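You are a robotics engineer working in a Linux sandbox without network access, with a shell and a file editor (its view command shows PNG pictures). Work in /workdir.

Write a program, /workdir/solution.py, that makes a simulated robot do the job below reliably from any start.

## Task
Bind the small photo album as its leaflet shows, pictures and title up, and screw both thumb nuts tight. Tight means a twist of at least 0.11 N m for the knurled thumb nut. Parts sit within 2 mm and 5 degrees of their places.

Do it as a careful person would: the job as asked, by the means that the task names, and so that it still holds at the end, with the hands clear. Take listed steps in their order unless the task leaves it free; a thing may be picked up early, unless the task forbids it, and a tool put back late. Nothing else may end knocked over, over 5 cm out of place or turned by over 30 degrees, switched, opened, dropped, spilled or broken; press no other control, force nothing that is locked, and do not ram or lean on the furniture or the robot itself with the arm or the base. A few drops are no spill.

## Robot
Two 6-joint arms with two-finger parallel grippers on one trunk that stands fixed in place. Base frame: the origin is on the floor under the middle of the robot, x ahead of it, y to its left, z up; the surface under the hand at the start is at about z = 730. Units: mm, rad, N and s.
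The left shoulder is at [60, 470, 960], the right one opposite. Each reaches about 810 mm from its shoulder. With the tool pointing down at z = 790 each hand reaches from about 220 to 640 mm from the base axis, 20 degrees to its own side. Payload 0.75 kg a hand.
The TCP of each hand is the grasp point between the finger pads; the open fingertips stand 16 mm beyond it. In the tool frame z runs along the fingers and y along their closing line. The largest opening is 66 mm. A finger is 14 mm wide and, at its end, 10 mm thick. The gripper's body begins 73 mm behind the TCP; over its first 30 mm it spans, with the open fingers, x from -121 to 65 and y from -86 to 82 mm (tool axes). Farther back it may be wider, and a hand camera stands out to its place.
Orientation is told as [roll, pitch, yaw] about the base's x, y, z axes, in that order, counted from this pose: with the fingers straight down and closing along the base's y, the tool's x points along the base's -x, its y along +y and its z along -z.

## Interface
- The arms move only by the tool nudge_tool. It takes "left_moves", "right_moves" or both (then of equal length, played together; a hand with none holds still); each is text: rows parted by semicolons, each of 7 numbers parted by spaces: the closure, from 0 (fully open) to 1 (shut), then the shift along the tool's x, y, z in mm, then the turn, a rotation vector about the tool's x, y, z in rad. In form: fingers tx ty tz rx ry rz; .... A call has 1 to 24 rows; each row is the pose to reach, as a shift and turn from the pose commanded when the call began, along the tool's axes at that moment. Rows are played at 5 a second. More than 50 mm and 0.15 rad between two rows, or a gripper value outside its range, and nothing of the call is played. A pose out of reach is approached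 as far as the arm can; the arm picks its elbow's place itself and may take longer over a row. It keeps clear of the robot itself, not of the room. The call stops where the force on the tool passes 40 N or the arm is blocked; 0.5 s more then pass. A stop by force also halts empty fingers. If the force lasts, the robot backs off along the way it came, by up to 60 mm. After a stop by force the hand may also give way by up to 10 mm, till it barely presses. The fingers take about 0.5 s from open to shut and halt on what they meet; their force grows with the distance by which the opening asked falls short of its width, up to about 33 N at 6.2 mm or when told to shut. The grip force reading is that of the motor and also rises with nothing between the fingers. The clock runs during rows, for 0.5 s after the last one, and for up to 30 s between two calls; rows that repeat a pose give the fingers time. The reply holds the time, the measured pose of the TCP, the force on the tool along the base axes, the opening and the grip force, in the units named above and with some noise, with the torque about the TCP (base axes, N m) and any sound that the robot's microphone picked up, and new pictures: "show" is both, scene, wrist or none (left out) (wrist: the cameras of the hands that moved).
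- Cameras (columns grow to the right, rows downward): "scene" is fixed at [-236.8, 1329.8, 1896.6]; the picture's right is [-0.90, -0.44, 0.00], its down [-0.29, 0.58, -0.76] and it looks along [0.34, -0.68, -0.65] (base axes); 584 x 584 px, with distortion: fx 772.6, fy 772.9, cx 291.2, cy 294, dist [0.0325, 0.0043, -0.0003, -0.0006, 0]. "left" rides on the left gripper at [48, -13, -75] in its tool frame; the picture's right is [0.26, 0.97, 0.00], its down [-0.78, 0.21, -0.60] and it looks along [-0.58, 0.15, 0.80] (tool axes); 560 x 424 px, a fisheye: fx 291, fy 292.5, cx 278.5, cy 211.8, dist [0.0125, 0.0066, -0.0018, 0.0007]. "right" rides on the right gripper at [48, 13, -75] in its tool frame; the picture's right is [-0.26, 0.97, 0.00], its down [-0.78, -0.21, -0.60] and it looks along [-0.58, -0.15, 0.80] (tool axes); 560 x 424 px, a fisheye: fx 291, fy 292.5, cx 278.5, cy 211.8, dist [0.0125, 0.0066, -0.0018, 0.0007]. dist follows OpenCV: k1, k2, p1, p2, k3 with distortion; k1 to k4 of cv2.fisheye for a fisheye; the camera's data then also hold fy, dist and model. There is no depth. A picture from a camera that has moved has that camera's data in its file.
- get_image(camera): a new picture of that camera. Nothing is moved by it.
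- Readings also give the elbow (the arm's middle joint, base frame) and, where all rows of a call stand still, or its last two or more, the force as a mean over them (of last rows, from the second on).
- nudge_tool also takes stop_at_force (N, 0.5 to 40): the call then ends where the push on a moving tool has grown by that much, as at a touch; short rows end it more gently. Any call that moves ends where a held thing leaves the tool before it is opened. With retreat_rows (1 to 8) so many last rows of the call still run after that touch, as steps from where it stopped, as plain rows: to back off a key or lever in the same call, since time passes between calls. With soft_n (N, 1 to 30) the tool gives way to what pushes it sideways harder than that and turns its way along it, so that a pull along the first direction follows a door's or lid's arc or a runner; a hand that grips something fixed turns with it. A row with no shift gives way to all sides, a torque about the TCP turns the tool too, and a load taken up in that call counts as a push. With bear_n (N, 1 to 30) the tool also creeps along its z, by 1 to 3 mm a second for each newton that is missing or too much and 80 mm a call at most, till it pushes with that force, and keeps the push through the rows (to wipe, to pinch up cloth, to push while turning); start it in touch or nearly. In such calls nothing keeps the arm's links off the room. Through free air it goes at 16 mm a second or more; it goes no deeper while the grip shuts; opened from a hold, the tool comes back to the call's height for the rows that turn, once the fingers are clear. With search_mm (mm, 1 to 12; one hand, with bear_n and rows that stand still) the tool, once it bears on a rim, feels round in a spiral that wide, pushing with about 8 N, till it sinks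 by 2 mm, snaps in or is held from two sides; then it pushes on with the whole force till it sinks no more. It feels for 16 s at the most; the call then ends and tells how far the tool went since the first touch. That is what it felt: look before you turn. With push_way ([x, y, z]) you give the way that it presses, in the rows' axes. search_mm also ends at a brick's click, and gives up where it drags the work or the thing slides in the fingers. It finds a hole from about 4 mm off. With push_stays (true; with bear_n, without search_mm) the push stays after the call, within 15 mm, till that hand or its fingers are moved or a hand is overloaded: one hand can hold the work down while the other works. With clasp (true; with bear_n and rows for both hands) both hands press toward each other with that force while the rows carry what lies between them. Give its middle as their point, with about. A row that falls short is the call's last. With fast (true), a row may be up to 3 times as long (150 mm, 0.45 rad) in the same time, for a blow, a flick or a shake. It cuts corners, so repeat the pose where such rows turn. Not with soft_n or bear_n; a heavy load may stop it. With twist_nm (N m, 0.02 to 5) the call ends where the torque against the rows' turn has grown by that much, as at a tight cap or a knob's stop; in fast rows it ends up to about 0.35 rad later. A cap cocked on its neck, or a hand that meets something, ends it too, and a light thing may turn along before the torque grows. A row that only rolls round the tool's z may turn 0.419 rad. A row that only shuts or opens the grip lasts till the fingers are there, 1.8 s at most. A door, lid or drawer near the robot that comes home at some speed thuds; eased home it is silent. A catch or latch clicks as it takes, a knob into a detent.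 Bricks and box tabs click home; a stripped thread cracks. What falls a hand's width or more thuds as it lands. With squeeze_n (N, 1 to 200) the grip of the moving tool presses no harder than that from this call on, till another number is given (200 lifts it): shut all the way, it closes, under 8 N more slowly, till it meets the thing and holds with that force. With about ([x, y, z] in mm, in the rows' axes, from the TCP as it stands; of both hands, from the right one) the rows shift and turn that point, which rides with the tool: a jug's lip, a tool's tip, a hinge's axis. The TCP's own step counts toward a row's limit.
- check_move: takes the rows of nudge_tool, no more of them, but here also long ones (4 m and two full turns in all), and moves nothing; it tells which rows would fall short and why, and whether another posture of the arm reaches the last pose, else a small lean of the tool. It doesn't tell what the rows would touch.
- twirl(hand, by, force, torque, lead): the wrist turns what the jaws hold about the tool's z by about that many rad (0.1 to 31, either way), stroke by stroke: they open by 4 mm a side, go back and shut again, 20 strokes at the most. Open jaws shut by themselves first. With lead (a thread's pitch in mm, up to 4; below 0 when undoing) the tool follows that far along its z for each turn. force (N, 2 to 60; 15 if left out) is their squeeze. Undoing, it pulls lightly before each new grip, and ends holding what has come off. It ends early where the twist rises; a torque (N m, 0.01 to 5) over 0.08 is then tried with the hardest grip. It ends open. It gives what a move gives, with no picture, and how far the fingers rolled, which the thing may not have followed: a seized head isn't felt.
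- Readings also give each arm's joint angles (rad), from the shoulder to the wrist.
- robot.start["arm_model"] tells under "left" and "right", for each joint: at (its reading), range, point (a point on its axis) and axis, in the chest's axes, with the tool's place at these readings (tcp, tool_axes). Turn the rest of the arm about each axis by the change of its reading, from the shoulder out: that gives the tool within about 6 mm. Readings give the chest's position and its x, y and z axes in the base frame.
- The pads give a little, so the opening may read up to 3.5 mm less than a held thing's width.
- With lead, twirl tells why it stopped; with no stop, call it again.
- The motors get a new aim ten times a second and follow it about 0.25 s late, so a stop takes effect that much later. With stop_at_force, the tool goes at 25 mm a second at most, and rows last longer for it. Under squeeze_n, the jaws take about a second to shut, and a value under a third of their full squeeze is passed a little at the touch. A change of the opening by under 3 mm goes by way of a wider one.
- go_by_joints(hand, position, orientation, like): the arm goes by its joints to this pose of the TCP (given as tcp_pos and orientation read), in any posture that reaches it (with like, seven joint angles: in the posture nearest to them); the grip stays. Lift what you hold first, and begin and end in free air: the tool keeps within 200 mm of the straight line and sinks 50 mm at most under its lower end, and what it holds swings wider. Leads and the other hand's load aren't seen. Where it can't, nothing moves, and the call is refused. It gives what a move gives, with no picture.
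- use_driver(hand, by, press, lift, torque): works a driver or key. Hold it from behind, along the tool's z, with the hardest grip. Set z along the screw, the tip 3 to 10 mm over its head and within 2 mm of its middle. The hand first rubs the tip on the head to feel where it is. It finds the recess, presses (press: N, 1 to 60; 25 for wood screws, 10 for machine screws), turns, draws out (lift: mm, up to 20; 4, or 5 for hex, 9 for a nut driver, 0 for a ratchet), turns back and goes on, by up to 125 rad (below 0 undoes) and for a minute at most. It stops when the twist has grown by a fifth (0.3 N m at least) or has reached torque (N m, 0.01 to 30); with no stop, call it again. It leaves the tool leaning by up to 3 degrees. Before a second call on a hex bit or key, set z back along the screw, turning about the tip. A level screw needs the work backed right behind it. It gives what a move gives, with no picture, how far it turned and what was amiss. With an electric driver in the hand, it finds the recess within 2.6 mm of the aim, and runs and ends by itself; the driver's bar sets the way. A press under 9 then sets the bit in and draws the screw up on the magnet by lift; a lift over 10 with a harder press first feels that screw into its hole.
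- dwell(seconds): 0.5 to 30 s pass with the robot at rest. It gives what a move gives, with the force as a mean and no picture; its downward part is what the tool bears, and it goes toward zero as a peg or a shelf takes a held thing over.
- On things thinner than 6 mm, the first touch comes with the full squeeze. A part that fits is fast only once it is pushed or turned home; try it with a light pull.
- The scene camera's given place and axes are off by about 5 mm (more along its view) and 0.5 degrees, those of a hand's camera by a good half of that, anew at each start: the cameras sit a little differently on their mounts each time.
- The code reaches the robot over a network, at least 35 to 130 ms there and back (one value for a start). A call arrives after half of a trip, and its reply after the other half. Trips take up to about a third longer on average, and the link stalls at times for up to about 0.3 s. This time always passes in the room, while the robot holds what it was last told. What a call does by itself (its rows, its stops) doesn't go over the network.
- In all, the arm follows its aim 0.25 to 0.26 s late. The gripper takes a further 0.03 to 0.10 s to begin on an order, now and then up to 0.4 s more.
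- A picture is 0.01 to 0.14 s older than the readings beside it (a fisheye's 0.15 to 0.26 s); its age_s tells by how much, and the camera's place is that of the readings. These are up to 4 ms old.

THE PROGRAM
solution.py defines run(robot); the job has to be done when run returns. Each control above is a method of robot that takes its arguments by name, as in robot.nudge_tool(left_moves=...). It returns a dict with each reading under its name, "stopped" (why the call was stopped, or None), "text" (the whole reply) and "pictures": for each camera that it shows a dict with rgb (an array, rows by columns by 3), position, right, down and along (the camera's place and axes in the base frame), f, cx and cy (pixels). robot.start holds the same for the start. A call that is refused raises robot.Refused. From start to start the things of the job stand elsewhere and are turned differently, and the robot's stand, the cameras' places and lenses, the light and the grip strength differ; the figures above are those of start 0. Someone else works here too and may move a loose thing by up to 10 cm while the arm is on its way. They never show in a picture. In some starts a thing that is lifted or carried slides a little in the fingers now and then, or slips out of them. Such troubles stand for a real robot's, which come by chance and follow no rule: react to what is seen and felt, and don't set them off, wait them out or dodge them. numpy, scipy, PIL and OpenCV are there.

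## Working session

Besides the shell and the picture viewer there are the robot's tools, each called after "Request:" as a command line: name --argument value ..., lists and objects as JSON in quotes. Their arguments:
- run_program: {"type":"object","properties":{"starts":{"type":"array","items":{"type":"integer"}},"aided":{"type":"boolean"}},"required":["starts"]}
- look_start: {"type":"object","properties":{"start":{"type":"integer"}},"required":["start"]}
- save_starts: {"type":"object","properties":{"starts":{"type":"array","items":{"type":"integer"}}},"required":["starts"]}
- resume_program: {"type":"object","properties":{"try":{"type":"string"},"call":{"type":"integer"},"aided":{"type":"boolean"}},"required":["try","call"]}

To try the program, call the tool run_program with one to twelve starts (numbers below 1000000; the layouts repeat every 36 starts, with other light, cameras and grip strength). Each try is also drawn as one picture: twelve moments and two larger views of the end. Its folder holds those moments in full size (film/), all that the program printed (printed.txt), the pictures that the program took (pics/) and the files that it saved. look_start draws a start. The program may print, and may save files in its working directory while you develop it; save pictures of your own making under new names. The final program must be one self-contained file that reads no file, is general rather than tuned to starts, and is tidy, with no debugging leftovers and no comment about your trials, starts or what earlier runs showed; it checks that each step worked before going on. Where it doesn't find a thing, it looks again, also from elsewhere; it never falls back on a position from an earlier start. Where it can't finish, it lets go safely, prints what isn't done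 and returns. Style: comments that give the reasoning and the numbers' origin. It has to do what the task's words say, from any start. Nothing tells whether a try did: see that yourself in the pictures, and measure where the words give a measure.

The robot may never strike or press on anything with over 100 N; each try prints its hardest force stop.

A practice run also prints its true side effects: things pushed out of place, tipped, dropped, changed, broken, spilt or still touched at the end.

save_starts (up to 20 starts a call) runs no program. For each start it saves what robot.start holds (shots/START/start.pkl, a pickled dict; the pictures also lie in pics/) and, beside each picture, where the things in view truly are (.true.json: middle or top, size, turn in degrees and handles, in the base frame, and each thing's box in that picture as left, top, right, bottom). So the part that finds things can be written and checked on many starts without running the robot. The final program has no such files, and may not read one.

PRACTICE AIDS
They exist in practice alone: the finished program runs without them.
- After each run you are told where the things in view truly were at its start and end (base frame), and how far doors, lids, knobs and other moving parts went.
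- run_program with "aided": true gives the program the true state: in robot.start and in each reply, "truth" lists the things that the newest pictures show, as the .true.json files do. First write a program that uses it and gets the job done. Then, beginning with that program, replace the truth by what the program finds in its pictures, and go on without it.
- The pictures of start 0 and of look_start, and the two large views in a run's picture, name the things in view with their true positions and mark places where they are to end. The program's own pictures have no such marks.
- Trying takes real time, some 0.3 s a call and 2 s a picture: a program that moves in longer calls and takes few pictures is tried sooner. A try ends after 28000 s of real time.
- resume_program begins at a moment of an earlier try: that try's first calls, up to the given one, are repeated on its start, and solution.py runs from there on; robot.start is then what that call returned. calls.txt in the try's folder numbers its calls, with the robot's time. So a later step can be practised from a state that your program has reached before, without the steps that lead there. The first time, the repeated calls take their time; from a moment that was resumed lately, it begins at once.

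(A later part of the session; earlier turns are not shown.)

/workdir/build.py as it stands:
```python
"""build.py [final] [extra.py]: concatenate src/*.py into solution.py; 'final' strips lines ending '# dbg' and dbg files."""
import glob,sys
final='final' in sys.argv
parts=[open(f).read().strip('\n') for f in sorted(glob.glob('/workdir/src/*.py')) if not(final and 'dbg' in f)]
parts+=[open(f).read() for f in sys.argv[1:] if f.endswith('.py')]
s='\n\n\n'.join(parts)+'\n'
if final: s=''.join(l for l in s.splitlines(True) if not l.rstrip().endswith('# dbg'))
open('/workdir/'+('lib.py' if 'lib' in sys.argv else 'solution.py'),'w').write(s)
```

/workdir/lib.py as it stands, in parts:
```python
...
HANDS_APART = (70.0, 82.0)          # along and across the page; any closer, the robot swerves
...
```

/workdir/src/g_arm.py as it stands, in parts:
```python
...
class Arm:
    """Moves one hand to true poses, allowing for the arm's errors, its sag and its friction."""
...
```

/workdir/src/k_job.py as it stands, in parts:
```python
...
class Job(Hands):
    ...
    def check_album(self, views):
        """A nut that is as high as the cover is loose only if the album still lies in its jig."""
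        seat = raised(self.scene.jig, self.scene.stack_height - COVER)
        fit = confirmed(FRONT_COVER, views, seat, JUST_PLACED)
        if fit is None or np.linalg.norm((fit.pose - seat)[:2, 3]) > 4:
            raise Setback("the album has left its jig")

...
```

```bash
cd /workdir; python build.py; python build.py lib; rm -rf src_036; cp -r src src_036
```

```text
(no output)
```

Request:
run_program --starts '[384,388,385,391,362,387,380,393,379,369,363,378]'

```text
start 384: the program ran to its end; ended at 3630 s after 1393 calls; force stops 0; side effects: none; picture: runs/036_start384/film.png
truly, at the start (base frame, mm): blue album page middle [529.0, 238.0, 744.0], turned 90.0 degrees; album spacer middle [278.0, 476.0, 743.0], turned -93.0 degrees; orange album page middle [397.0, -82.0, 741.0], turned 3.0 degrees; album spacer middle [311.0, 395.0, 747.0], turned -96.0 degrees; yellow album page middle [420.0, 431.0, 750.0], turned 159.0 degrees; album spacer middle [521.0, 297.0, 748.0], turned -20.0 degrees; green album page middle [525.0, 18.0, 748.0], turned -2.0 degrees; album spacer middle [398.0, 386.0, 747.0], turned -96.0 degrees; album front cover middle [527.0, 107.0, 748.0], turned -2.0 degrees; knurled thumb nut middle [631.0, -107.0, 737.0], turned -145.0 degrees; knurled thumb nut middle [299.0, -127.0, 738.0], turned -31.0 degrees; spacer rest middle [332.0, 392.0, 738.0], turned -6.0 degrees; album back cover middle [335.0, 100.0, 762.0], turned -90.0 degrees; pink mailer right inner wall middle [370.0, 518.0, 731.0], turned to -0.0 degrees (shut 90.0, open 0.0); pink mailer right wall top middle [370.0, 548.0, 731.0], turned to -0.0 degrees (shut 90.0, open 0.0); page rest middle [527.0, 107.0, 738.0], turned -92.0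 degrees
truly, at the end (base frame, mm): blue album page middle [336.0, 99.0, 750.0], turned -90.0 degrees; album spacer middle [357.0, 100.0, 756.0], turned 90.0 degrees; orange album page middle [335.0, 100.0, 755.0], turned -90.0 degrees; album spacer middle [357.0, 99.0, 751.0], turned -90.0 degrees; yellow album page middle [335.0, 100.0, 760.0], turned -90.0 degrees; album spacer middle [399.0, 85.0, 731.0], turned 95.0 degrees; green album page middle [335.0, 100.0, 765.0], turned -90.0 degrees; album spacer middle [357.0, 100.0, 761.0], turned -90.0 degrees; album front cover middle [528.0, 107.0, 748.0], turned -2.0 degrees; knurled thumb nut middle [631.0, -107.0, 737.0], turned -145.0 degrees; knurled thumb nut middle [299.0, -127.0, 738.0], turned -31.0 degrees; pink mailer right inner wall middle [370.0, 518.0, 731.0], turned to -0.0 degrees (shut 90.0, open 0.0); pink mailer right wall top middle [370.0, 548.0, 731.0], turned to -0.0 degrees (shut 90.0, open 0.0); pink mailer right outer wall middle [370.0, 579.0, 731.0], turned to -0.0 degrees (shut 90.0, open 0.0); pink mailer right front ear middle [294.0, 589.0, 731.0], turned to -0.0 degrees (shut 90.0, open 0.0); spacer rest middle [332.0, 392.0, 738.0], turned -6.0 degrees
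truly, parts that move: pink mailer right inner wall turns from 90 (shut) to 0 (open) degrees: -0 at the start, -0 to -0 on the way, -0 at the end; pink mailer right wall top turns from 90 (shut) to 0 (open) degrees: -0 at the start, -0 to -0 on the way, -0 at the end; pink mailer right front ear turns from 90 (shut) to 0 (open) degrees: -0 at the start, -0 to -0 on the way, -0 at the end; pink mailer right outer wall turns from 90 (shut) to 0 (open) degrees: -0 at the start, -0 to -0 on the way, -0 at the end; pink mailer right back ear turns from 90 (shut) to 0 (open) degrees: 0 at the start, 0 to 0 on the way, 0 at the end; pink mailer right lid wing turns from 90 (shut) to 0 (open) degrees: 0 at the start, 0 to 0 on the way, 0 at the end; pink mailer tuck flap turns from 90 (shut) to 0 (open) degrees: -0 at the start, -0 to -0 on the way, -0 at the end
setbacks 1 calls 1388 cpu 215
The last setback was that the right hand missed its grip on a page and its spacer.
Not done: the spacer isn't on the posts; the front cover isn't on the posts; a thumb nut isn't tight; a thumb nut isn't tight.

start 388: the program ran to its end; ended at 2657 s after 996 calls; force stops 0; side effects: none; picture: runs/036_start388/film.png
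truly, at the start (base frame, mm): blue album page middle [491.0, 194.0, 748.0], turned -4.0 degrees; album spacer middle [301.0, 306.0, 745.0], turned 102.0 degrees; orange album page middle [474.0, -73.0, 748.0], turned -4.0 degrees; album spacer middle [442.0, 470.0, 736.0], turned 106.0 degrees; yellow album page middle [400.0, 432.0, 751.0], turned 143.0 degrees; album spacer middle [544.0, 355.0, 741.0], turned -112.0 degrees; green album page middle [480.0, 16.0, 748.0], turned -4.0 degrees; album spacer middle [398.0, 386.0, 751.0], turned -81.0 degrees; album front cover middle [486.0, 105.0, 748.0], turned -4.0 degrees; knurled thumb nut middle [363.0, 203.0, 737.0], turned -146.0 degrees; knurled thumb nut middle [211.0, 18.0, 737.0], turned -101.0 degrees; spacer rest middle [332.0, 376.0, 738.0], turned 9.0 degrees; album back cover middle [285.0, 100.0, 762.0], turned -90.0 degrees; pink mailer right inner wall middle [320.0, 518.0, 731.0], turned to -0.0 degrees (shut 90.0, open 0.0); page rest middle [486.0, 105.0, 738.0], turned -94.0 degrees; pink mailer right wall top middle [320.0, 548.0, 731.0], turned to -0.0 degrees (shut 90.0, open 0.0)
truly, at the end (base frame, mm): blue album page middle [285.0, 100.0, 750.0], turned -90.0 degrees; orange album page middle [285.0, 100.0, 755.0], turned -90.0 degrees; album spacer middle [307.0, 100.0, 766.0], turned -90.0 degrees; yellow album page middle [285.0, 101.0, 760.0], turned -91.0 degrees; album spacer middle [307.0, 100.0, 756.0], turned 89.0 degrees; green album page middle [285.0, 101.0, 765.0], turned -91.0 degrees; album spacer middle [307.0, 100.0, 761.0], turned -91.0 degrees; album front cover middle [286.0, 100.0, 770.0], turned -90.0 degrees; knurled thumb nut middle [306.0, 40.0, 778.0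], turned 97.0 degrees; knurled thumb nut middle [307.0, 160.0, 778.0], turned 130.0 degrees; pink mailer right inner wall middle [320.0, 518.0, 731.0], turned to -0.0 degrees (shut 90.0, open 0.0); pink mailer right wall top middle [320.0, 548.0, 731.0], turned to -0.0 degrees (shut 90.0, open 0.0); pink mailer right outer wall middle [320.0, 579.0, 731.0], turned to -0.0 degrees (shut 90.0, open 0.0); pink mailer right back ear middle [395.0, 589.0, 731.0], turned to 0.0 degrees (shut 90.0, open 0.0); spacer rest middle [332.0, 376.0, 738.0], turned 9.0 degrees; pink mailer right front ear middle [244.0, 589.0, 731.0], turned to -0.0 degrees (shut 90.0, open 0.0)
truly, parts that move: pink mailer right inner wall turns from 90 (shut) to 0 (open) degrees: -0 at the start, -0 to -0 on the way, -0 at the end; pink mailer right wall top turns from 90 (shut) to 0 (open) degrees: -0 at the start, -0 to -0 on the way, -0 at the end; pink mailer right lid wing turns from 90 (shut) to 0 (open) degrees: 0 at the start, 0 to 0 on the way, 0 at the end; pink mailer right outer wall turns from 90 (shut) to 0 (open) degrees: -0 at the start, -0 to -0 on the way, -0 at the end; pink mailer right back ear turns from 90 (shut) to 0 (open) degrees: 0 at the start, 0 to 0 on the way, 0 at the end; pink mailer right front ear turns from 90 (shut) to 0 (open) degrees: -0 at the start, -0 to -0 on the way, -0 at the end
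setbacks 4 calls 992 cpu 118
The album is bound.

start 385: the program ran to its end; ended at 1610 s after 764 calls; force stops 0; side effects: none; picture: runs/036_start385/film.png
truly, at the start (base frame, mm): blue album page middle [501.0, 160.0, 748.0], turned 0.0 degrees; album spacer middle [202.0, -43.0, 731.0], turned -88.0 degrees; orange album page middle [369.0, -122.0, 741.0], turned 20.0 degrees; album spacer middle [200.0, 275.0, 731.0], turned -79.0 degrees; yellow album page middle [436.0, 329.0, 743.0], turned -70.0 degrees; album spacer middle [305.0, 349.0, 747.0], turned -81.0 degrees; green album page middle [500.0, -18.0, 748.0], turned 0.0 degrees; album spacer middle [237.0, 363.0, 747.0], turned 95.0 degrees; album front cover middle [501.0, 71.0, 748.0], turned 0.0 degrees; knurled thumb nut middle [354.0, -109.0, 747.0], turned 78.0 degrees; knurled thumb nut middle [392.0, -166.0, 737.0], turned 175.0 degrees; album back cover middle [285.0, 50.0, 762.0], turned -90.0 degrees; page rest middle [501.0, 71.0, 738.0], turned -90.0 degrees; spacer rest middle [284.0, 345.0, 738.0], turned 9.0 degrees; pink mailer right inner wall middle [320.0, 468.0, 731.0], turned to -0.0 degrees (shut 90.0, open 0.0)
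truly, at the end (base frame, mm): blue album page middle [284.0, 50.0, 750.0], turned -90.0 degrees; album spacer middle [221.0, -50.0, 731.0], turned -38.0 degrees; orange album page middle [284.0, 50.0, 755.0], turned -90.0 degrees; album spacer middle [307.0, 49.0, 756.0], turned -90.0 degrees; yellow album page middle [284.0, 49.0, 760.0], turned -90.0 degrees; album spacer middle [306.0, 50.0, 751.0], turned -90.0 degrees; green album page middle [285.0, 49.0, 765.0], turned -90.0 degrees; album spacer middle [306.0, 50.0, 761.0], turned -90.0 degrees; album front cover middle [501.0, 71.0, 748.0], turned 0.0 degrees; knurled thumb nut middle [368.0, 50.0, 737.0], turned 44.0 degrees; knurled thumb nut middle [392.0, -166.0, 737.0], turned 175.0 degrees; pink mailer right wall top middle [320.0, 498.0, 731.0], turned to -0.0 degrees (shut 90.0, open 0.0); pink mailer right inner wall middle [320.0, 468.0, 731.0], turned to -0.0 degrees (shut 90.0, open 0.0); pink mailer right outer wall middle [320.0, 529.0, 731.0], turned to -0.0 degrees (shut 90.0, open 0.0); pink mailer right back ear middle [395.0, 539.0, 731.0], turned to 0.0 degrees (shut 90.0, open 0.0); pink mailer right front ear middle [244.0, 539.0, 731.0], turned to -0.0 degrees (shut 90.0, open 0.0)
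truly, parts that move: pink mailer right inner wall turns from 90 (shut) to 0 (open) degrees: -0 at the start, -0 to -0 on the way, -0 at the end; pink mailer right wall top turns from 90 (shut) to 0 (open) degrees: -0 at the start, -0 to -0 on the way, -0 at the end; pink mailer right outer wall turns from 90 (shut) to 0 (open) degrees: -0 at the start, -0 to -0 on the way, -0 at the end; pink mailer right front ear turns from 90 (shut) to 0 (open) degrees: -0 at the start, -0 to -0 on the way, -0 at the end; pink mailer right back ear turns from 90 (shut) to 0 (open) degrees: 0 at the start, 0 to 0 on the way, 0 at the end; pink mailer right lid wing turns from 90 (shut) to 0 (open) degrees: 0 at the start, 0 to 0 on the way, 0 at the end; pink mailer back wall turns from 90 (shut) to 0 (open) degrees: -0 at the start, -0 to -0 on the way, -0 at the end
setbacks 0 calls 760 cpu 202
Not done: the spacer isn't on the posts; the front cover isn't on the posts; a thumb nut isn't tight; a thumb nut isn't tight.

start 391: the program ran to its end; ended at 1645 s after 890 calls; force stops 0; side effects: none; picture: runs/036_start391/film.png
truly, at the start (base frame, mm): blue album page middle [392.0, 445.0, 746.0], turned -95.0 degrees; album spacer middle [231.0, 467.0, 731.0], turned -104.0 degrees; orange album page middle [245.0, -100.0, 738.0], turned 32.0 degrees; album spacer middle [284.0, 376.0, 747.0], turned -89.0 degrees; yellow album page middle [271.0, 336.0, 751.0], turned -109.0 degrees; album spacer middle [470.0, 184.0, 747.0], turned 173.0 degrees; green album page middle [470.0, 21.0, 748.0], turned 0.0 degrees; album spacer middle [372.0, 378.0, 747.0], turned -89.0 degrees; album front cover middle [470.0, 110.0, 748.0], turned 0.0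 degrees; knurled thumb nut middle [336.0, -81.0, 737.0], turned -71.0 degrees; knurled thumb nut middle [551.0, -120.0, 737.0], turned 88.0 degrees; album back cover middle [285.0, 100.0, 762.0], turned -90.0 degrees; spacer rest middle [306.0, 376.0, 738.0], turned 1.0 degrees; page rest middle [470.0, 110.0, 738.0], turned -90.0 degrees; pink mailer right inner wall middle [320.0, 518.0, 731.0], turned to -0.0 degrees (shut 90.0, open 0.0); pink mailer right wall top middle [320.0, 548.0, 731.0], turned to -0.0 degrees (shut 90.0, open 0.0)
truly, at the end (base frame, mm): blue album page middle [285.0, 99.0, 750.0], turned -90.0 degrees; orange album page middle [284.0, 99.0, 755.0], turned -90.0 degrees; yellow album page middle [285.0, 100.0, 760.0], turned -90.0 degrees; green album page middle [285.0, 99.0, 765.0], turned -90.0 degrees; album front cover middle [285.0, 100.0, 770.0], turned -91.0 degrees; knurled thumb nut middle [306.0, 40.0, 778.0], turned 125.0 degrees; knurled thumb nut middle [307.0, 160.0, 778.0], turned 97.0 degrees; pink mailer right inner wall middle [322.0, 517.0, 732.0], turned to 0.1 degrees (shut 90.0, open 0.0); pink mailer right wall top middle [322.0, 547.0, 732.0], turned to -0.1 degrees (shut 90.0, open 0.0); pink mailer right outer wall middle [322.0, 577.0, 732.0], turned to -0.1 degrees (shut 90.0, open 0.0); pink mailer right back ear middle [397.0, 588.0, 732.0], turned to 0.0 degrees (shut 90.0, open 0.0); spacer rest middle [307.0, 376.0, 738.0], turned 1.0 degrees; pink mailer right front ear middle [247.0, 587.0, 732.0], turned to -0.1 degrees (shut 90.0, open 0.0); pink mailer right lid wing middle [473.0, 598.0, 732.0], turned to 0.0 degrees (shut 90.0, open 0.0); pink mailer middle [321.0, 693.0, 732.0], turned -89.0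 degrees; pink mailer back wall middle [397.0, 694.0, 732.0], turned to -0.1 degrees (shut 90.0, open 0.0)
truly, parts that move: pink mailer right inner wall turns from 90 (shut) to 0 (open) degrees: -0 at the start, -0 to 0.1 on the way, 0.1 at the end; pink mailer right wall top turns from 90 (shut) to 0 (open) degrees: -0 at the start, -0.1 to -0 on the way, -0.1 at the end; pink mailer right back ear turns from 90 (shut) to 0 (open) degrees: 0 at the start, 0 to 0 on the way, 0 at the end; pink mailer right outer wall turns from 90 (shut) to 0 (open) degrees: -0 at the start, -0.1 to -0 on the way, -0.1 at the end; pink mailer right lid wing turns from 90 (shut) to 0 (open) degrees: 0 at the start, 0 to 0 on the way, 0 at the end; pink mailer right front ear turns from 90 (shut) to 0 (open) degrees: -0 at the start, -0.1 to -0 on the way, -0.1 at the end; pink mailer front wall turns from 90 (shut) to 0 (open) degrees: 0 at the start, 0 to 0 on the way, 0 at the end; pink mailer back wall turns from 90 (shut) to 0 (open) degrees: -0.1 at the start, -0.1 to -0.1 on the way, -0.1 at the end
setbacks 3 calls 886 cpu 110
The album is bound.

start 362: the program ran to its end; ended at 1600 s after 859 calls; force stops 0; side effects: none; picture: runs/036_start362/film.png
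truly, at the start (base frame, mm): blue album page middle [465.0, 76.0, 748.0], turned -5.0 degrees; album spacer middle [328.0, 396.0, 734.0], turned -7.0 degrees; orange album page middle [426.0, -235.0, 745.0], turned 177.0 degrees; album spacer middle [239.0, 366.0, 745.0], turned -79.0 degrees; yellow album page middle [404.0, 295.0, 742.0], turned -160.0 degrees; album spacer middle [303.0, 302.0, 747.0], turned -92.0 degrees; green album page middle [420.0, -136.0, 754.0], turned -7.0 degrees; album spacer middle [281.0, 253.0, 747.0], turned 86.0 degrees; album front cover middle [457.0, -13.0, 748.0], turned -5.0 degrees; knurled thumb nut middle [356.0, -132.0, 747.0], turned -54.0 degrees; knurled thumb nut middle [224.0, -114.0, 737.0], turned 172.0 degrees; album back cover middle [285.0, 0.0, 762.0], turned -90.0 degrees; page rest middle [457.0, -13.0, 738.0], turned -95.0 degrees; spacer rest middle [281.0, 302.0, 738.0], turned -2.0 degrees; pink mailer right inner wall middle [319.0, 418.0, 731.0], turned to 0.0 degrees (shut 90.0, open 0.0); pink mailer right wall top middle [319.0, 448.0, 731.0], turned to -0.0 degrees (shut 90.0, open 0.0)
truly, at the end (base frame, mm): blue album page middle [285.0, 0.0, 750.0], turned -90.0 degrees; album spacer middle [307.0, 0.0, 751.0], turned 90.0 degrees; orange album page middle [285.0, 0.0, 755.0], turned -90.0 degrees; album spacer middle [307.0, 1.0, 766.0], turned 90.0 degrees; yellow album page middle [285.0, 1.0, 760.0], turned -90.0 degrees; album spacer middle [306.0, 0.0, 756.0], turned 90.0 degrees; green album page middle [285.0, 1.0, 765.0], turned -90.0 degrees; album spacer middle [306.0, 1.0, 761.0], turned -90.0 degrees; album front cover middle [285.0, 1.0, 770.0], turned -90.0 degrees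; knurled thumb nut middle [306.0, -60.0, 778.0], turned -176.0 degrees; knurled thumb nut middle [307.0, 60.0, 778.0], turned -19.0 degrees; pink mailer right outer wall middle [319.0, 475.0, 732.0], turned to -0.0 degrees (shut 90.0, open 0.0); pink mailer right wall top middle [319.0, 444.0, 732.0], turned to -0.0 degrees (shut 90.0, open 0.0); pink mailer right back ear middle [395.0, 485.0, 732.0], turned to 0.0 degrees (shut 90.0, open 0.0); pink mailer right inner wall middle [319.0, 414.0, 731.0], turned to 0.1 degrees (shut 90.0, open 0.0); pink mailer right front ear middle [244.0, 485.0, 732.0], turned to -0.0 degrees (shut 90.0, open 0.0)
truly, parts that move: pink mailer right inner wall turns from 90 (shut) to 0 (open) degrees: 0 at the start, 0 to 0.1 on the way, 0.1 at the end; pink mailer right wall top turns from 90 (shut) to 0 (open) degrees: -0 at the start, -0 to -0 on the way, -0 at the end; pink mailer right outer wall turns from 90 (shut) to 0 (open) degrees: -0 at the start, -0 to -0 on the way, -0 at the end; pink mailer right front ear turns from 90 (shut) to 0 (open) degrees: -0 at the start, -0 to -0 on the way, -0 at the end; pink mailer right back ear turns from 90 (shut) to 0 (open) degrees: 0 at the start, 0 to 0 on the way, 0 at the end; pink mailer right lid wing turns from 90 (shut) to 0 (open) degrees: 0 at the start, 0 to 0 on the way, 0 at the end
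setbacks 1 calls 855 cpu 104
The album is bound.

start 387: the program ran to its end; ended at 2285 s after 1081 calls; force stops 0; side effects: none; picture: runs/036_start387/film.png
truly, at the start (base frame, mm): blue album page middle [318.0, 204.0, 750.0], turned 15.0 degrees; album spacer middle [263.0, 211.0, 749.0], turned 53.0 degrees; orange album page middle [431.0, -227.0, 742.0], turned 167.0 degrees; album spacer middle [336.0, 99.0, 731.0], turned 156.0 degrees; yellow album page middle [530.0, 246.0, 742.0], turned -66.0 degrees; album spacer middle [371.0, 196.0, 747.0], turned -101.0 degrees; green album page middle [537.0, -99.0, 748.0], turned 0.0 degrees; album spacer middle [404.0, 183.0, 747.0], turned -111.0 degrees; album front cover middle [538.0, -10.0, 748.0], turned 0.0 degrees; knurled thumb nut middle [395.0, -264.0, 738.0], turned -15.0 degrees; knurled thumb nut middle [265.0, -78.0, 737.0], turned -114.0 degrees; spacer rest middle [343.0, 207.0, 738.0], turned -21.0 degrees; pink mailer right inner wall middle [370.0, 368.0, 731.0], turned to -0.0 degrees (shut 90.0, open 0.0); album back cover middle [335.0, -50.0, 762.0], turned -90.0 degrees; pink mailer right wall top middle [370.0, 398.0, 731.0], turned to -0.0 degrees (shut 90.0, open 0.0); pink mailer right outer wall middle [370.0, 429.0, 731.0], turned to -0.0 degrees (shut 90.0, open 0.0)
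truly, at the end (base frame, mm): blue album page middle [335.0, -50.0, 750.0], turned -90.0 degrees; album spacer middle [356.0, -50.0, 756.0], turned 90.0 degrees; orange album page middle [335.0, -50.0, 755.0], turned -90.0 degrees; album spacer middle [357.0, -50.0, 751.0], turned 90.0 degrees; yellow album page middle [335.0, -50.0, 760.0], turned -90.0 degrees; album spacer middle [356.0, -50.0, 761.0], turned 90.0 degrees; green album page middle [335.0, -50.0, 765.0], turned -90.0 degrees; album spacer middle [357.0, -49.0, 766.0], turned -90.0 degrees; album front cover middle [335.0, -49.0, 770.0], turned -90.0 degrees; knurled thumb nut middle [356.0, 11.0, 778.0], turned 148.0 degrees; knurled thumb nut middle [356.0, -110.0, 778.0], turned 125.0 degrees; pink mailer middle [370.0, 545.0, 731.0], turned -90.0 degrees; pink mailer front wall middle [293.0, 545.0, 731.0], turned to 0.0 degrees (shut 90.0, open 0.0); pink mailer right front ear middle [294.0, 439.0, 731.0], turned to -0.0 degrees (shut 90.0, open 0.0); pink mailer right outer wall middle [370.0, 429.0, 731.0], turned to -0.0 degrees (shut 90.0, open 0.0); pink mailer right wall top middle [370.0, 398.0, 731.0], turned to -0.0 degrees (shut 90.0, open 0.0)
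truly, parts that move: pink mailer right inner wall turns from 90 (shut) to 0 (open) degrees: -0 at the start, -0 to -0 on the way, -0 at the end; pink mailer right wall top turns from 90 (shut) to 0 (open) degrees: -0 at the start, -0 to -0 on the way, -0 at the end; pink mailer right outer wall turns from 90 (shut) to 0 (open) degrees: -0 at the start, -0 to -0 on the way, -0 at the end; pink mailer right front ear turns from 90 (shut) to 0 (open) degrees: -0 at the start, -0 to -0 on the way, -0 at the end; pink mailer right back ear turns from 90 (shut) to 0 (open) degrees: 0 at the start, 0 to 0 on the way, 0 at the end; pink mailer right lid wing turns from 90 (shut) to 0 (open) degrees: 0 at the start, 0 to 0 on the way, 0 at the end; pink mailer back wall turns from 90 (shut) to 0 (open) degrees: -0 at the start, -0 to -0 on the way, -0 at the end; pink mailer front wall turns from 90 (shut) to 0 (open) degrees: 0 at the start, 0 to 0 on the way, 0 at the end
setbacks 3 calls 1076 cpu 148
The album is bound.

start 380: the program ran to its end; ended at 3801 s after 1405 calls; force stops 0; side effects: none; picture: runs/036_start380/film.png
truly, at the start (base frame, mm): blue album page middle [308.0, 224.0, 747.0], turned -87.0 degrees; album spacer middle [523.0, 62.0, 747.0], turned 171.0 degrees; orange album page middle [531.0, -198.0, 748.0], turned 30.0 degrees; album spacer middle [357.0, 282.0, 747.0], turned -88.0 degrees; yellow album page middle [477.0, 293.0, 746.0], turned 70.0 degrees; album spacer middle [401.0, 283.0, 747.0], turned -88.0 degrees; green album page middle [566.0, -88.0, 748.0], turned 4.0 degrees; album spacer middle [506.0, 340.0, 742.0], turned 7.0 degrees; album front cover middle [560.0, 1.0, 748.0], turned 4.0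 degrees; knurled thumb nut middle [323.0, -136.0, 737.0], turned -153.0 degrees; knurled thumb nut middle [344.0, -193.0, 737.0], turned -137.0 degrees; spacer rest middle [379.0, 282.0, 738.0], turned 2.0 degrees; album back cover middle [385.0, 0.0, 762.0], turned -90.0 degrees; pink mailer right inner wall middle [420.0, 418.0, 731.0], turned to -0.0 degrees (shut 90.0, open 0.0); page rest middle [560.0, 1.0, 738.0], turned -86.0 degrees; pink mailer right wall top middle [420.0, 448.0, 731.0], turned to -0.0 degrees (shut 90.0, open 0.0)
truly, at the end (base frame, mm): blue album page middle [385.0, 1.0, 750.0], turned -90.0 degrees; album spacer middle [406.0, 1.0, 761.0], turned 90.0 degrees; orange album page middle [384.0, 1.0, 755.0], turned -90.0 degrees; album spacer middle [407.0, 1.0, 756.0], turned 90.0 degrees; yellow album page middle [385.0, 1.0, 760.0], turned -90.0 degrees; album spacer middle [407.0, 1.0, 751.0], turned 90.0 degrees; green album page middle [385.0, 1.0, 765.0], turned -90.0 degrees; album spacer middle [407.0, 1.0, 766.0], turned -90.0 degrees; album front cover middle [385.0, 1.0, 770.0], turned -90.0 degrees; knurled thumb nut middle [407.0, -59.0, 778.0], turned 82.0 degrees; knurled thumb nut middle [406.0, 61.0, 778.0], turned 1.0 degrees; pink mailer right outer wall middle [420.0, 479.0, 731.0], turned to -0.0 degrees (shut 90.0, open 0.0); pink mailer right wall top middle [420.0, 448.0, 731.0], turned to -0.0 degrees (shut 90.0, open 0.0); pink mailer right inner wall middle [420.0, 418.0, 731.0], turned to -0.0 degrees (shut 90.0, open 0.0); pink mailer right back ear middle [495.0, 489.0, 731.0], turned to 0.0 degrees (shut 90.0, open 0.0); pink mailer back wall middle [496.0, 595.0, 731.0], turned to -0.0 degrees (shut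 90.0, open 0.0)
truly, parts that move: pink mailer right inner wall turns from 90 (shut) to 0 (open) degrees: -0 at the start, -0 to -0 on the way, -0 at the end; pink mailer right wall top turns from 90 (shut) to 0 (open) degrees: -0 at the start, -0 to -0 on the way, -0 at the end; pink mailer right front ear turns from 90 (shut) to 0 (open) degrees: -0 at the start, -0 to -0 on the way, -0 at the end; pink mailer right outer wall turns from 90 (shut) to 0 (open) degrees: -0 at the start, -0 to -0 on the way, -0 at the end; pink mailer right back ear turns from 90 (shut) to 0 (open) degrees: 0 at the start, 0 to 0 on the way, 0 at the end; pink mailer right lid wing turns from 90 (shut) to 0 (open) degrees: 0 at the start, 0 to 0 on the way, 0 at the end; pink mailer front wall turns from 90 (shut) to 0 (open) degrees: 0 at the start, 0 to 0 on the way, 0 at the end; pink mailer back wall turns from 90 (shut) to 0 (open) degrees: -0 at the start, -0 to -0 on the way, -0 at the end
setbacks 1 calls 1400 cpu 143
The album is bound.

start 393: the program ran to its end; ended at 2742 s after 1430 calls; force stops 4, the hardest at 49 N; side effects: none; picture: runs/036_start393/film.png
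truly, at the start (base frame, mm): blue album page middle [534.0, 104.0, 748.0], turned 1.0 degrees; album spacer middle [268.0, 339.0, 731.0], turned -84.0 degrees; orange album page middle [538.0, -163.0, 748.0], turned 1.0 degrees; album spacer middle [347.0, 305.0, 755.0], turned -91.0 degrees; yellow album page middle [382.0, 240.0, 750.0], turned 35.0 degrees; album spacer middle [350.0, 149.0, 731.0], turned -157.0 degrees; green album page middle [536.0, -74.0, 748.0], turned 1.0 degrees; album spacer middle [430.0, 277.0, 747.0], turned -84.0 degrees; album front cover middle [535.0, 15.0, 748.0], turned 1.0 degrees; knurled thumb nut middle [276.0, -127.0, 737.0], turned 26.0 degrees; knurled thumb nut middle [401.0, -106.0, 737.0], turned -126.0 degrees; album back cover middle [335.0, 0.0, 762.0], turned -90.0 degrees; spacer rest middle [364.0, 270.0, 738.0], turned 6.0 degrees; page rest middle [535.0, 15.0, 738.0], turned -89.0 degrees; pink mailer right inner wall middle [369.0, 418.0, 731.0], turned to -0.0 degrees (shut 90.0, open 0.0)
truly, at the end (base frame, mm): blue album page middle [335.0, 1.0, 750.0], turned -90.0 degrees; album spacer middle [357.0, 0.0, 766.0], turned -90.0 degrees; orange album page middle [335.0, 0.0, 755.0], turned -90.0 degrees; album spacer middle [356.0, 0.0, 761.0], turned -90.0 degrees; yellow album page middle [335.0, 0.0, 760.0], turned -90.0 degrees; album spacer middle [356.0, 0.0, 751.0], turned -90.0 degrees; green album page middle [335.0, 0.0, 765.0], turned -90.0 degrees; album spacer middle [356.0, 0.0, 756.0], turned -90.0 degrees; album front cover middle [335.0, 1.0, 770.0], turned -90.0 degrees; knurled thumb nut middle [357.0, 60.0, 778.0], turned -171.0 degrees; knurled thumb nut middle [356.0,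 -60.0, 778.0], turned 127.0 degrees; pink mailer right front ear middle [294.0, 489.0, 731.0], turned to -0.0 degrees (shut 90.0, open 0.0); pink mailer right outer wall middle [369.0, 479.0, 731.0], turned to -0.0 degrees (shut 90.0, open 0.0); pink mailer right wall top middle [369.0, 448.0, 731.0], turned to -0.0 degrees (shut 90.0, open 0.0); pink mailer front wall middle [293.0, 595.0, 731.0], turned to 0.0 degrees (shut 90.0, open 0.0); pink mailer right inner wall middle [369.0, 418.0, 731.0], turned to -0.0 degrees (shut 90.0, open 0.0)
truly, parts that move: pink mailer right inner wall turns from 90 (shut) to 0 (open) degrees: -0 at the start, -0 to -0 on the way, -0 at the end; pink mailer right wall top turns from 90 (shut) to 0 (open) degrees: -0 at the start, -0 to -0 on the way, -0 at the end; pink mailer right front ear turns from 90 (shut) to 0 (open) degrees: -0 at the start, -0 to -0 on the way, -0 at the end; pink mailer right outer wall turns from 90 (shut) to 0 (open) degrees: -0 at the start, -0 to -0 on the way, -0 at the end; pink mailer right back ear turns from 90 (shut) to 0 (open) degrees: 0 at the start, 0 to 0 on the way, 0 at the end; pink mailer right lid wing turns from 90 (shut) to 0 (open) degrees: 0 at the start, 0 to 0 on the way, 0 at the end; pink mailer front wall turns from 90 (shut) to 0 (open) degrees: 0 at the start, 0 to 0 on the way, 0 at the end
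setbacks 15 calls 1426 cpu 209
The album is bound.

start 379: the program ran to its end; ended at 2558 s after 892 calls; force stops 0; side effects: none; picture: runs/036_start379/film.png
truly, at the start (base frame, mm): blue album page middle [496.0, 29.0, 748.0], turned 8.0 degrees; album spacer middle [308.0, 202.0, 747.0], turned -78.0 degrees; orange album page middle [329.0, -236.0, 740.0], turned 166.0 degrees; album spacer middle [325.0, 278.0, 759.0], turned -61.0 degrees; yellow album page middle [399.0, 243.0, 745.0], turned 8.0 degrees; album spacer middle [433.0, 119.0, 741.0], turned 27.0 degrees; green album page middle [511.0, -139.0, 748.0], turned 178.0 degrees; album spacer middle [495.0, 127.0, 747.0], turned 27.0 degrees; album front cover middle [548.0, -49.0, 748.0], turned 3.0 degrees; knurled thumb nut middle [276.0, -15.0, 737.0], turned 103.0 degrees; knurled thumb nut middle [312.0, -266.0, 737.0], turned -109.0 degrees; album back cover middle [335.0, -50.0, 762.0], turned -90.0 degrees; page rest middle [548.0, -49.0, 738.0], turned -87.0 degrees; spacer rest middle [373.0, 216.0, 738.0], turned 12.0 degrees; pink mailer right inner wall middle [369.0, 368.0, 731.0], turned to -0.0 degrees (shut 90.0, open 0.0)
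truly, at the end (base frame, mm): blue album page middle [335.0, -51.0, 750.0], turned -90.0 degrees; album spacer middle [356.0, -50.0, 751.0], turned 90.0 degrees; orange album page middle [335.0, -50.0, 755.0], turned -90.0 degrees; album spacer middle [357.0, -50.0, 766.0], turned -90.0 degrees; yellow album page middle [335.0, -50.0, 760.0], turned -90.0 degrees; album spacer middle [356.0, -50.0, 761.0], turned 90.0 degrees; green album page middle [335.0, -50.0, 765.0], turned -90.0 degrees; album spacer middle [356.0, -50.0, 756.0], turned -90.0 degrees; album front cover middle [335.0, -50.0, 770.0], turned -90.0 degrees; knurled thumb nut middle [356.0, -110.0, 778.0], turned -29.0 degrees; knurled thumb nut middle [356.0, 10.0, 778.0], turned 67.0 degrees; pink mailer middle [369.0, 545.0, 731.0], turned -90.0 degrees; pink mailer right front ear middle [294.0, 439.0, 731.0], turned to -0.0 degrees (shut 90.0, open 0.0); pink mailer right outer wall middle [369.0, 429.0, 731.0], turned to -0.0 degrees (shut 90.0, open 0.0); pink mailer right wall top middle [369.0, 398.0, 731.0], turned to -0.0 degrees (shut 90.0, open 0.0); pink mailer back wall middle [446.0, 545.0, 731.0], turned to -0.0 degrees (shut 90.0, open 0.0)
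truly, parts that move: pink mailer right inner wall turns from 90 (shut) to 0 (open) degrees: -0 at the start, -0 to -0 on the way, -0 at the end; pink mailer right front ear turns from 90 (shut) to 0 (open) degrees: -0 at the start, -0 to -0 on the way, -0 at the end; pink mailer right wall top turns from 90 (shut) to 0 (open) degrees: -0 at the start, -0 to -0 on the way, -0 at the end; pink mailer right outer wall turns from 90 (shut) to 0 (open) degrees: -0 at the start, -0 to -0 on the way, -0 at the end; pink mailer right back ear turns from 90 (shut) to 0 (open) degrees: 0 at the start, 0 to 0 on the way, 0 at the end; pink mailer right lid wing turns from 90 (shut) to 0 (open) degrees: 0 at the start, 0 to 0 on the way, 0 at the end; pink mailer back wall turns from 90 (shut) to 0 (open) degrees: -0 at the start, -0 to -0 on the way, -0 at the end; pink mailer front wall turns from 90 (shut) to 0 (open) degrees: 0 at the start, 0 to 0 on the way, 0 at the end
setbacks 0 calls 887 cpu 105
The album is bound.

start 369: the program ran to its end; ended at 1550 s after 820 calls; force stops 0; side effects: none; picture: runs/036_start369/film.png
truly, at the start (base frame, mm): blue album page middle [425.0, 438.0, 735.0], turned -58.0 degrees; album spacer middle [209.0, 403.0, 747.0], turned -66.0 degrees; orange album page middle [496.0, -137.0, 748.0], turned 3.0 degrees; album spacer middle [299.0, 314.0, 747.0], turned 61.0 degrees; yellow album page middle [272.0, 361.0, 751.0], turned 145.0 degrees; album spacer middle [463.0, 405.0, 731.0], turned -142.0 degrees; green album page middle [474.0, 159.0, 748.0], turned 13.0 degrees; album spacer middle [378.0, 429.0, 731.0], turned -165.0 degrees; album front cover middle [486.0, 40.0, 748.0], turned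 3.0 degrees; knurled thumb nut middle [269.0, -125.0, 737.0], turned 76.0 degrees; knurled thumb nut middle [243.0, 167.0, 737.0], turned 27.0 degrees; album back cover middle [285.0, 50.0, 762.0], turned -90.0 degrees; spacer rest middle [298.0, 343.0, 738.0], turned 9.0 degrees; pink mailer right inner wall middle [320.0, 468.0, 731.0], turned to 0.0 degrees (shut 90.0, open 0.0); pink mailer right wall top middle [320.0, 498.0, 731.0], turned to 0.0 degrees (shut 90.0, open 0.0); pink mailer right outer wall middle [320.0, 529.0, 731.0], turned to -0.0 degrees (shut 90.0, open 0.0)
truly, at the end (base frame, mm): blue album page middle [285.0, 50.0, 750.0], turned -90.0 degrees; orange album page middle [285.0, 49.0, 755.0], turned -90.0 degrees; yellow album page middle [285.0, 49.0, 760.0], turned -90.0 degrees; green album page middle [285.0, 50.0, 765.0], turned -90.0 degrees; album front cover middle [286.0, 50.0, 770.0], turned -90.0 degrees; knurled thumb nut middle [307.0, 109.0, 778.0], turned 4.0 degrees; knurled thumb nut middle [306.0, -11.0, 778.0], turned 62.0 degrees; pink mailer right wall top middle [319.0, 498.0, 731.0], turned to 0.0 degrees (shut 90.0, open 0.0); pink mailer right inner wall middle [319.0, 468.0, 731.0], turned to 0.0 degrees (shut 90.0, open 0.0); pink mailer right outer wall middle [319.0, 529.0, 732.0], turned to -0.0 degrees (shut 90.0, open 0.0); pink mailer right back ear middle [395.0, 539.0, 731.0], turned to -0.0 degrees (shut 90.0, open 0.0); pink mailer right front ear middle [244.0, 539.0, 732.0], turned to -0.0 degrees (shut 90.0, open 0.0); pink mailer middle [319.0, 645.0, 732.0], turned -90.0 degrees; pink mailer right lid wing middle [471.0, 548.0, 732.0], turned to 0.0 degrees (shut 90.0, open 0.0); spacer rest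 middle [298.0, 343.0, 738.0], turned 9.0 degrees; pink mailer back wall middle [396.0, 645.0, 732.0], turned to 0.0 degrees (shut 90.0, open 0.0)
truly, parts that move: pink mailer right inner wall turns from 90 (shut) to 0 (open) degrees: 0 at the start, 0 to 0 on the way, 0 at the end; pink mailer right wall top turns from 90 (shut) to 0 (open) degrees: 0 at the start, 0 to 0 on the way, 0 at the end; pink mailer right outer wall turns from 90 (shut) to 0 (open) degrees: -0 at the start, -0 to -0 on the way, -0 at the end; pink mailer right back ear turns from 90 (shut) to 0 (open) degrees: 0 at the start, 0 to 0 on the way, -0 at the end; pink mailer right front ear turns from 90 (shut) to 0 (open) degrees: -0 at the start, -0 to -0 on the way, -0 at the end; pink mailer right lid wing turns from 90 (shut) to 0 (open) degrees: 0 at the start, 0 to 0 on the way, 0 at the end; pink mailer back wall turns from 90 (shut) to 0 (open) degrees: 0 at the start, 0 to 0 on the way, 0 at the end
setbacks 0 calls 816 cpu 113
The album is bound.

start 363: the program ran to its end; ended at 1351 s after 747 calls; force stops 0; side effects: none; picture: runs/036_start363/film.png
truly, at the start (base frame, mm): blue album page middle [503.0, 135.0, 748.0], turned -1.0 degrees; album spacer middle [277.0, 323.0, 747.0], turned 70.0 degrees; orange album page middle [516.0, -106.0, 748.0], turned -129.0 degrees; album spacer middle [336.0, 375.0, 743.0], turned 71.0 degrees; yellow album page middle [436.0, 215.0, 750.0], turned -180.0 degrees; album spacer middle [371.0, 281.0, 748.0], turned -90.0 degrees; green album page middle [321.0, -139.0, 737.0], turned 178.0 degrees; album spacer middle [444.0, 340.0, 731.0], turned 92.0 degrees; album front cover middle [527.0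, 46.0, 748.0], turned 12.0 degrees; knurled thumb nut middle [641.0, -145.0, 737.0], turned -130.0 degrees; knurled thumb nut middle [414.0, 66.0, 737.0], turned -55.0 degrees; spacer rest middle [350.0, 281.0, 738.0], turned -1.0 degrees; album back cover middle [335.0, 0.0, 762.0], turned -90.0 degrees; pink mailer right inner wall middle [373.0, 444.0, 731.0], turned to 0.0 degrees (shut 90.0, open 0.0); page rest middle [520.0, 35.0, 738.0], turned -91.0 degrees; pink mailer right wall top middle [373.0, 474.0, 731.0], turned to 0.0 degrees (shut 90.0, open 0.0)
truly, at the end (base frame, mm): blue album page middle [335.0, -1.0, 750.0], turned -90.0 degrees; album spacer middle [357.0, -1.0, 756.0], turned -90.0 degrees; orange album page middle [335.0, -1.0, 755.0], turned -90.0 degrees; album spacer middle [357.0, 0.0, 766.0], turned -90.0 degrees; yellow album page middle [335.0, -1.0, 760.0], turned -90.0 degrees; album spacer middle [357.0, -1.0, 761.0], turned 90.0 degrees; green album page middle [335.0, 0.0, 765.0], turned -90.0 degrees; album spacer middle [357.0, -1.0, 751.0], turned -90.0 degrees; album front cover middle [335.0, 0.0, 770.0], turned -90.0 degrees; knurled thumb nut middle [357.0, 60.0, 778.0], turned -169.0 degrees; knurled thumb nut middle [356.0, -60.0, 778.0], turned -24.0 degrees; pink mailer right front ear middle [299.0, 515.0, 732.0], turned to -0.0 degrees (shut 90.0, open 0.0); pink mailer right outer wall middle [374.0, 505.0, 731.0], turned to -0.0 degrees (shut 90.0, open 0.0); pink mailer right wall top middle [373.0, 474.0, 731.0], turned to 0.0 degrees (shut 90.0, open 0.0); pink mailer right inner wall middle [373.0, 444.0, 731.0], turned to 0.0 degrees (shut 90.0, open 0.0); pink mailer right back ear middle [449.0,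 514.0, 731.0], turned to 0.0 degrees (shut 90.0, open 0.0)
truly, parts that move: pink mailer right inner wall turns from 90 (shut) to 0 (open) degrees: 0 at the start, 0 to 0 on the way, 0 at the end; pink mailer right wall top turns from 90 (shut) to 0 (open) degrees: 0 at the start, 0 to 0 on the way, 0 at the end; pink mailer right front ear turns from 90 (shut) to 0 (open) degrees: -0 at the start, -0 to -0 on the way, -0 at the end; pink mailer right outer wall turns from 90 (shut) to 0 (open) degrees: -0 at the start, -0 to -0 on the way, -0 at the end; pink mailer right back ear turns from 90 (shut) to 0 (open) degrees: 0 at the start, 0 to 0 on the way, 0 at the end; pink mailer right lid wing turns from 90 (shut) to 0 (open) degrees: 0 at the start, 0 to 0 on the way, 0 at the end
setbacks 0 calls 743 cpu 75
The album is bound.

start 378: the program ran to its end; ended at 1545 s after 823 calls; force stops 0; side effects: none; picture: runs/036_start378/film.png
truly, at the start (base frame, mm): blue album page middle [520.0, 99.0, 748.0], turned 0.0 degrees; album spacer middle [282.0, 255.0, 747.0], turned -90.0 degrees; orange album page middle [520.0, -168.0, 748.0], turned 0.0 degrees; album spacer middle [256.0, 301.0, 731.0], turned 80.0 degrees; yellow album page middle [438.0, 244.0, 748.0], turned -131.0 degrees; album spacer middle [370.0, 255.0, 747.0], turned -90.0 degrees; green album page middle [520.0, -79.0, 748.0], turned 0.0 degrees; album spacer middle [414.0, 255.0, 747.0], turned -90.0 degrees; album front cover middle [520.0, 10.0, 748.0], turned 0.0 degrees; knurled thumb nut middle [317.0, -136.0, 737.0], turned 5.0 degrees; spacer rest middle [348.0, 255.0, 738.0], turned 0.0 degrees; album back cover middle [335.0, 0.0, 762.0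], turned -90.0 degrees; page rest middle [520.0, 10.0, 738.0], turned -90.0 degrees; pink mailer right inner wall middle [370.0, 418.0, 731.0], turned to -0.0 degrees (shut 90.0, open 0.0); pink mailer right wall top middle [370.0, 448.0, 731.0], turned to -0.0 degrees (shut 90.0, open 0.0); pink mailer right outer wall middle [370.0, 479.0, 731.0], turned to -0.0 degrees (shut 90.0, open 0.0)
truly, at the end (base frame, mm): blue album page middle [334.0, -1.0, 750.0], turned -90.0 degrees; album spacer middle [356.0, -1.0, 751.0], turned 90.0 degrees; orange album page middle [335.0, -1.0, 755.0], turned -90.0 degrees; album spacer middle [356.0, 0.0, 756.0], turned -90.0 degrees; yellow album page middle [335.0, 0.0, 760.0], turned -90.0 degrees; album spacer middle [356.0, 0.0, 766.0], turned 90.0 degrees; green album page middle [335.0, 0.0, 765.0], turned -90.0 degrees; album spacer middle [356.0, 0.0, 761.0], turned 90.0 degrees; album front cover middle [335.0, 0.0, 770.0], turned -90.0 degrees; knurled thumb nut middle [356.0, -60.0, 778.0], turned -109.0 degrees; knurled thumb nut middle [356.0, 60.0, 778.0], turned -78.0 degrees; pink mailer right front ear middle [294.0, 489.0, 731.0], turned to -0.0 degrees (shut 90.0, open 0.0); pink mailer right outer wall middle [370.0, 479.0, 731.0], turned to -0.0 degrees (shut 90.0, open 0.0); pink mailer right wall top middle [370.0, 448.0, 731.0], turned to -0.0 degrees (shut 90.0, open 0.0); pink mailer front wall middle [293.0, 595.0, 731.0], turned to 0.0 degrees (shut 90.0, open 0.0); pink mailer right inner wall middle [370.0, 418.0, 731.0], turned to -0.0 degrees (shut 90.0, open 0.0)
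truly, parts that move: pink mailer right inner wall turns from 90 (shut) to 0 (open) degrees: -0 at the start, -0 to -0 on the way, -0 at the end; pink mailer right wall top turns from 90 (shut) to 0 (open) degrees: -0 at the start, -0 to -0 on the way, -0 at the end; pink mailer right outer wall turns from 90 (shut) to 0 (open) degrees: -0 at the start, -0 to -0 on the way, -0 at the end; pink mailer right front ear turns from 90 (shut) to 0 (open) degrees: -0 at the start, -0 to -0 on the way, -0 at the end; pink mailer right back ear turns from 90 (shut) to 0 (open) degrees: 0 at the start, 0 to 0 on the way, 0 at the end; pink mailer right lid wing turns from 90 (shut) to 0 (open) degrees: 0 at the start, 0 to 0 on the way, 0 at the end; pink mailer front wall turns from 90 (shut) to 0 (open) degrees: 0 at the start, 0 to 0 on the way, 0 at the end
setbacks 1 calls 819 cpu 92
The album is bound.
```

```bash
cd /workdir; ls; wc -l src/*.py; cat tools/lg.sh; cat tools/wl.sh; wc -l runs/036_start385/say.txt runs/036_start384/say.txt runs/036_start393/say.txt
```

```text
build.py
exp
lib.py
pics
runs
shots
solution.py
src
src_023
src_027
src_029
src_034
src_035
src_036
start0
tools
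view
    96 src/a_geometry.py
   123 src/b_kinematics.py
   189 src/c_camera.py
   147 src/d_shapes.py
   237 src/e_fitting.py
    67 src/f_calibration.py
   275 src/g_arm.py
   379 src/h_scene.py
   380 src/i_planning.py
   103 src/j_survey.py
   234 src/jj_parting.py
   548 src/k_job.py
   142 src/y_dbg.py
  2920 total
#!/bin/bash
# lg.sh RUNDIR from to [pattern to drop]
awk -v a=$2 -v b=$3 '{n=substr($1,2)+0} n>=a && n<=b' /workdir/runs/$1/say.txt | grep -v "${4:-hold\|scene:\|anew\|trim\|closed}" | sed 's/^\[\([0-9]*\) [0-9]*s\]/\1/; s/  */ /g; s/array(//g; s/np.float64(//g; s/\[ /[/g; s/ \]/]/g; s/; the commanded pose.*//; s/(the readings.*//' | cut -c1-${W:-170}
#!/bin/bash
# wl.sh RUN from-pattern every
echo == $1; grep -v 'trim\|scene:\|truth\|hold \[\|anew\|  down \[' runs/$1/say.txt | sed -n "/$2/,\$p" | sed 's/ [0-9]*s\]/]/; s/  */ /g; s/\[ /[/g; s/stopped in //; s/; the commanded.*//; s/the arm was//; s/the held thing left the tool/LEFT/; s/ ask.*lift/ lift/' | cut -c1-130 | awk -v k=$3 '/ pull /{n++; last=$0; if(n%k!=1) {held=1; next}; held=0; print; next} {if(held) print last; held=0; print}'
  154 runs/036_start385/say.txt
  353 runs/036_start384/say.txt
  406 runs/036_start393/say.txt
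  913 total
```

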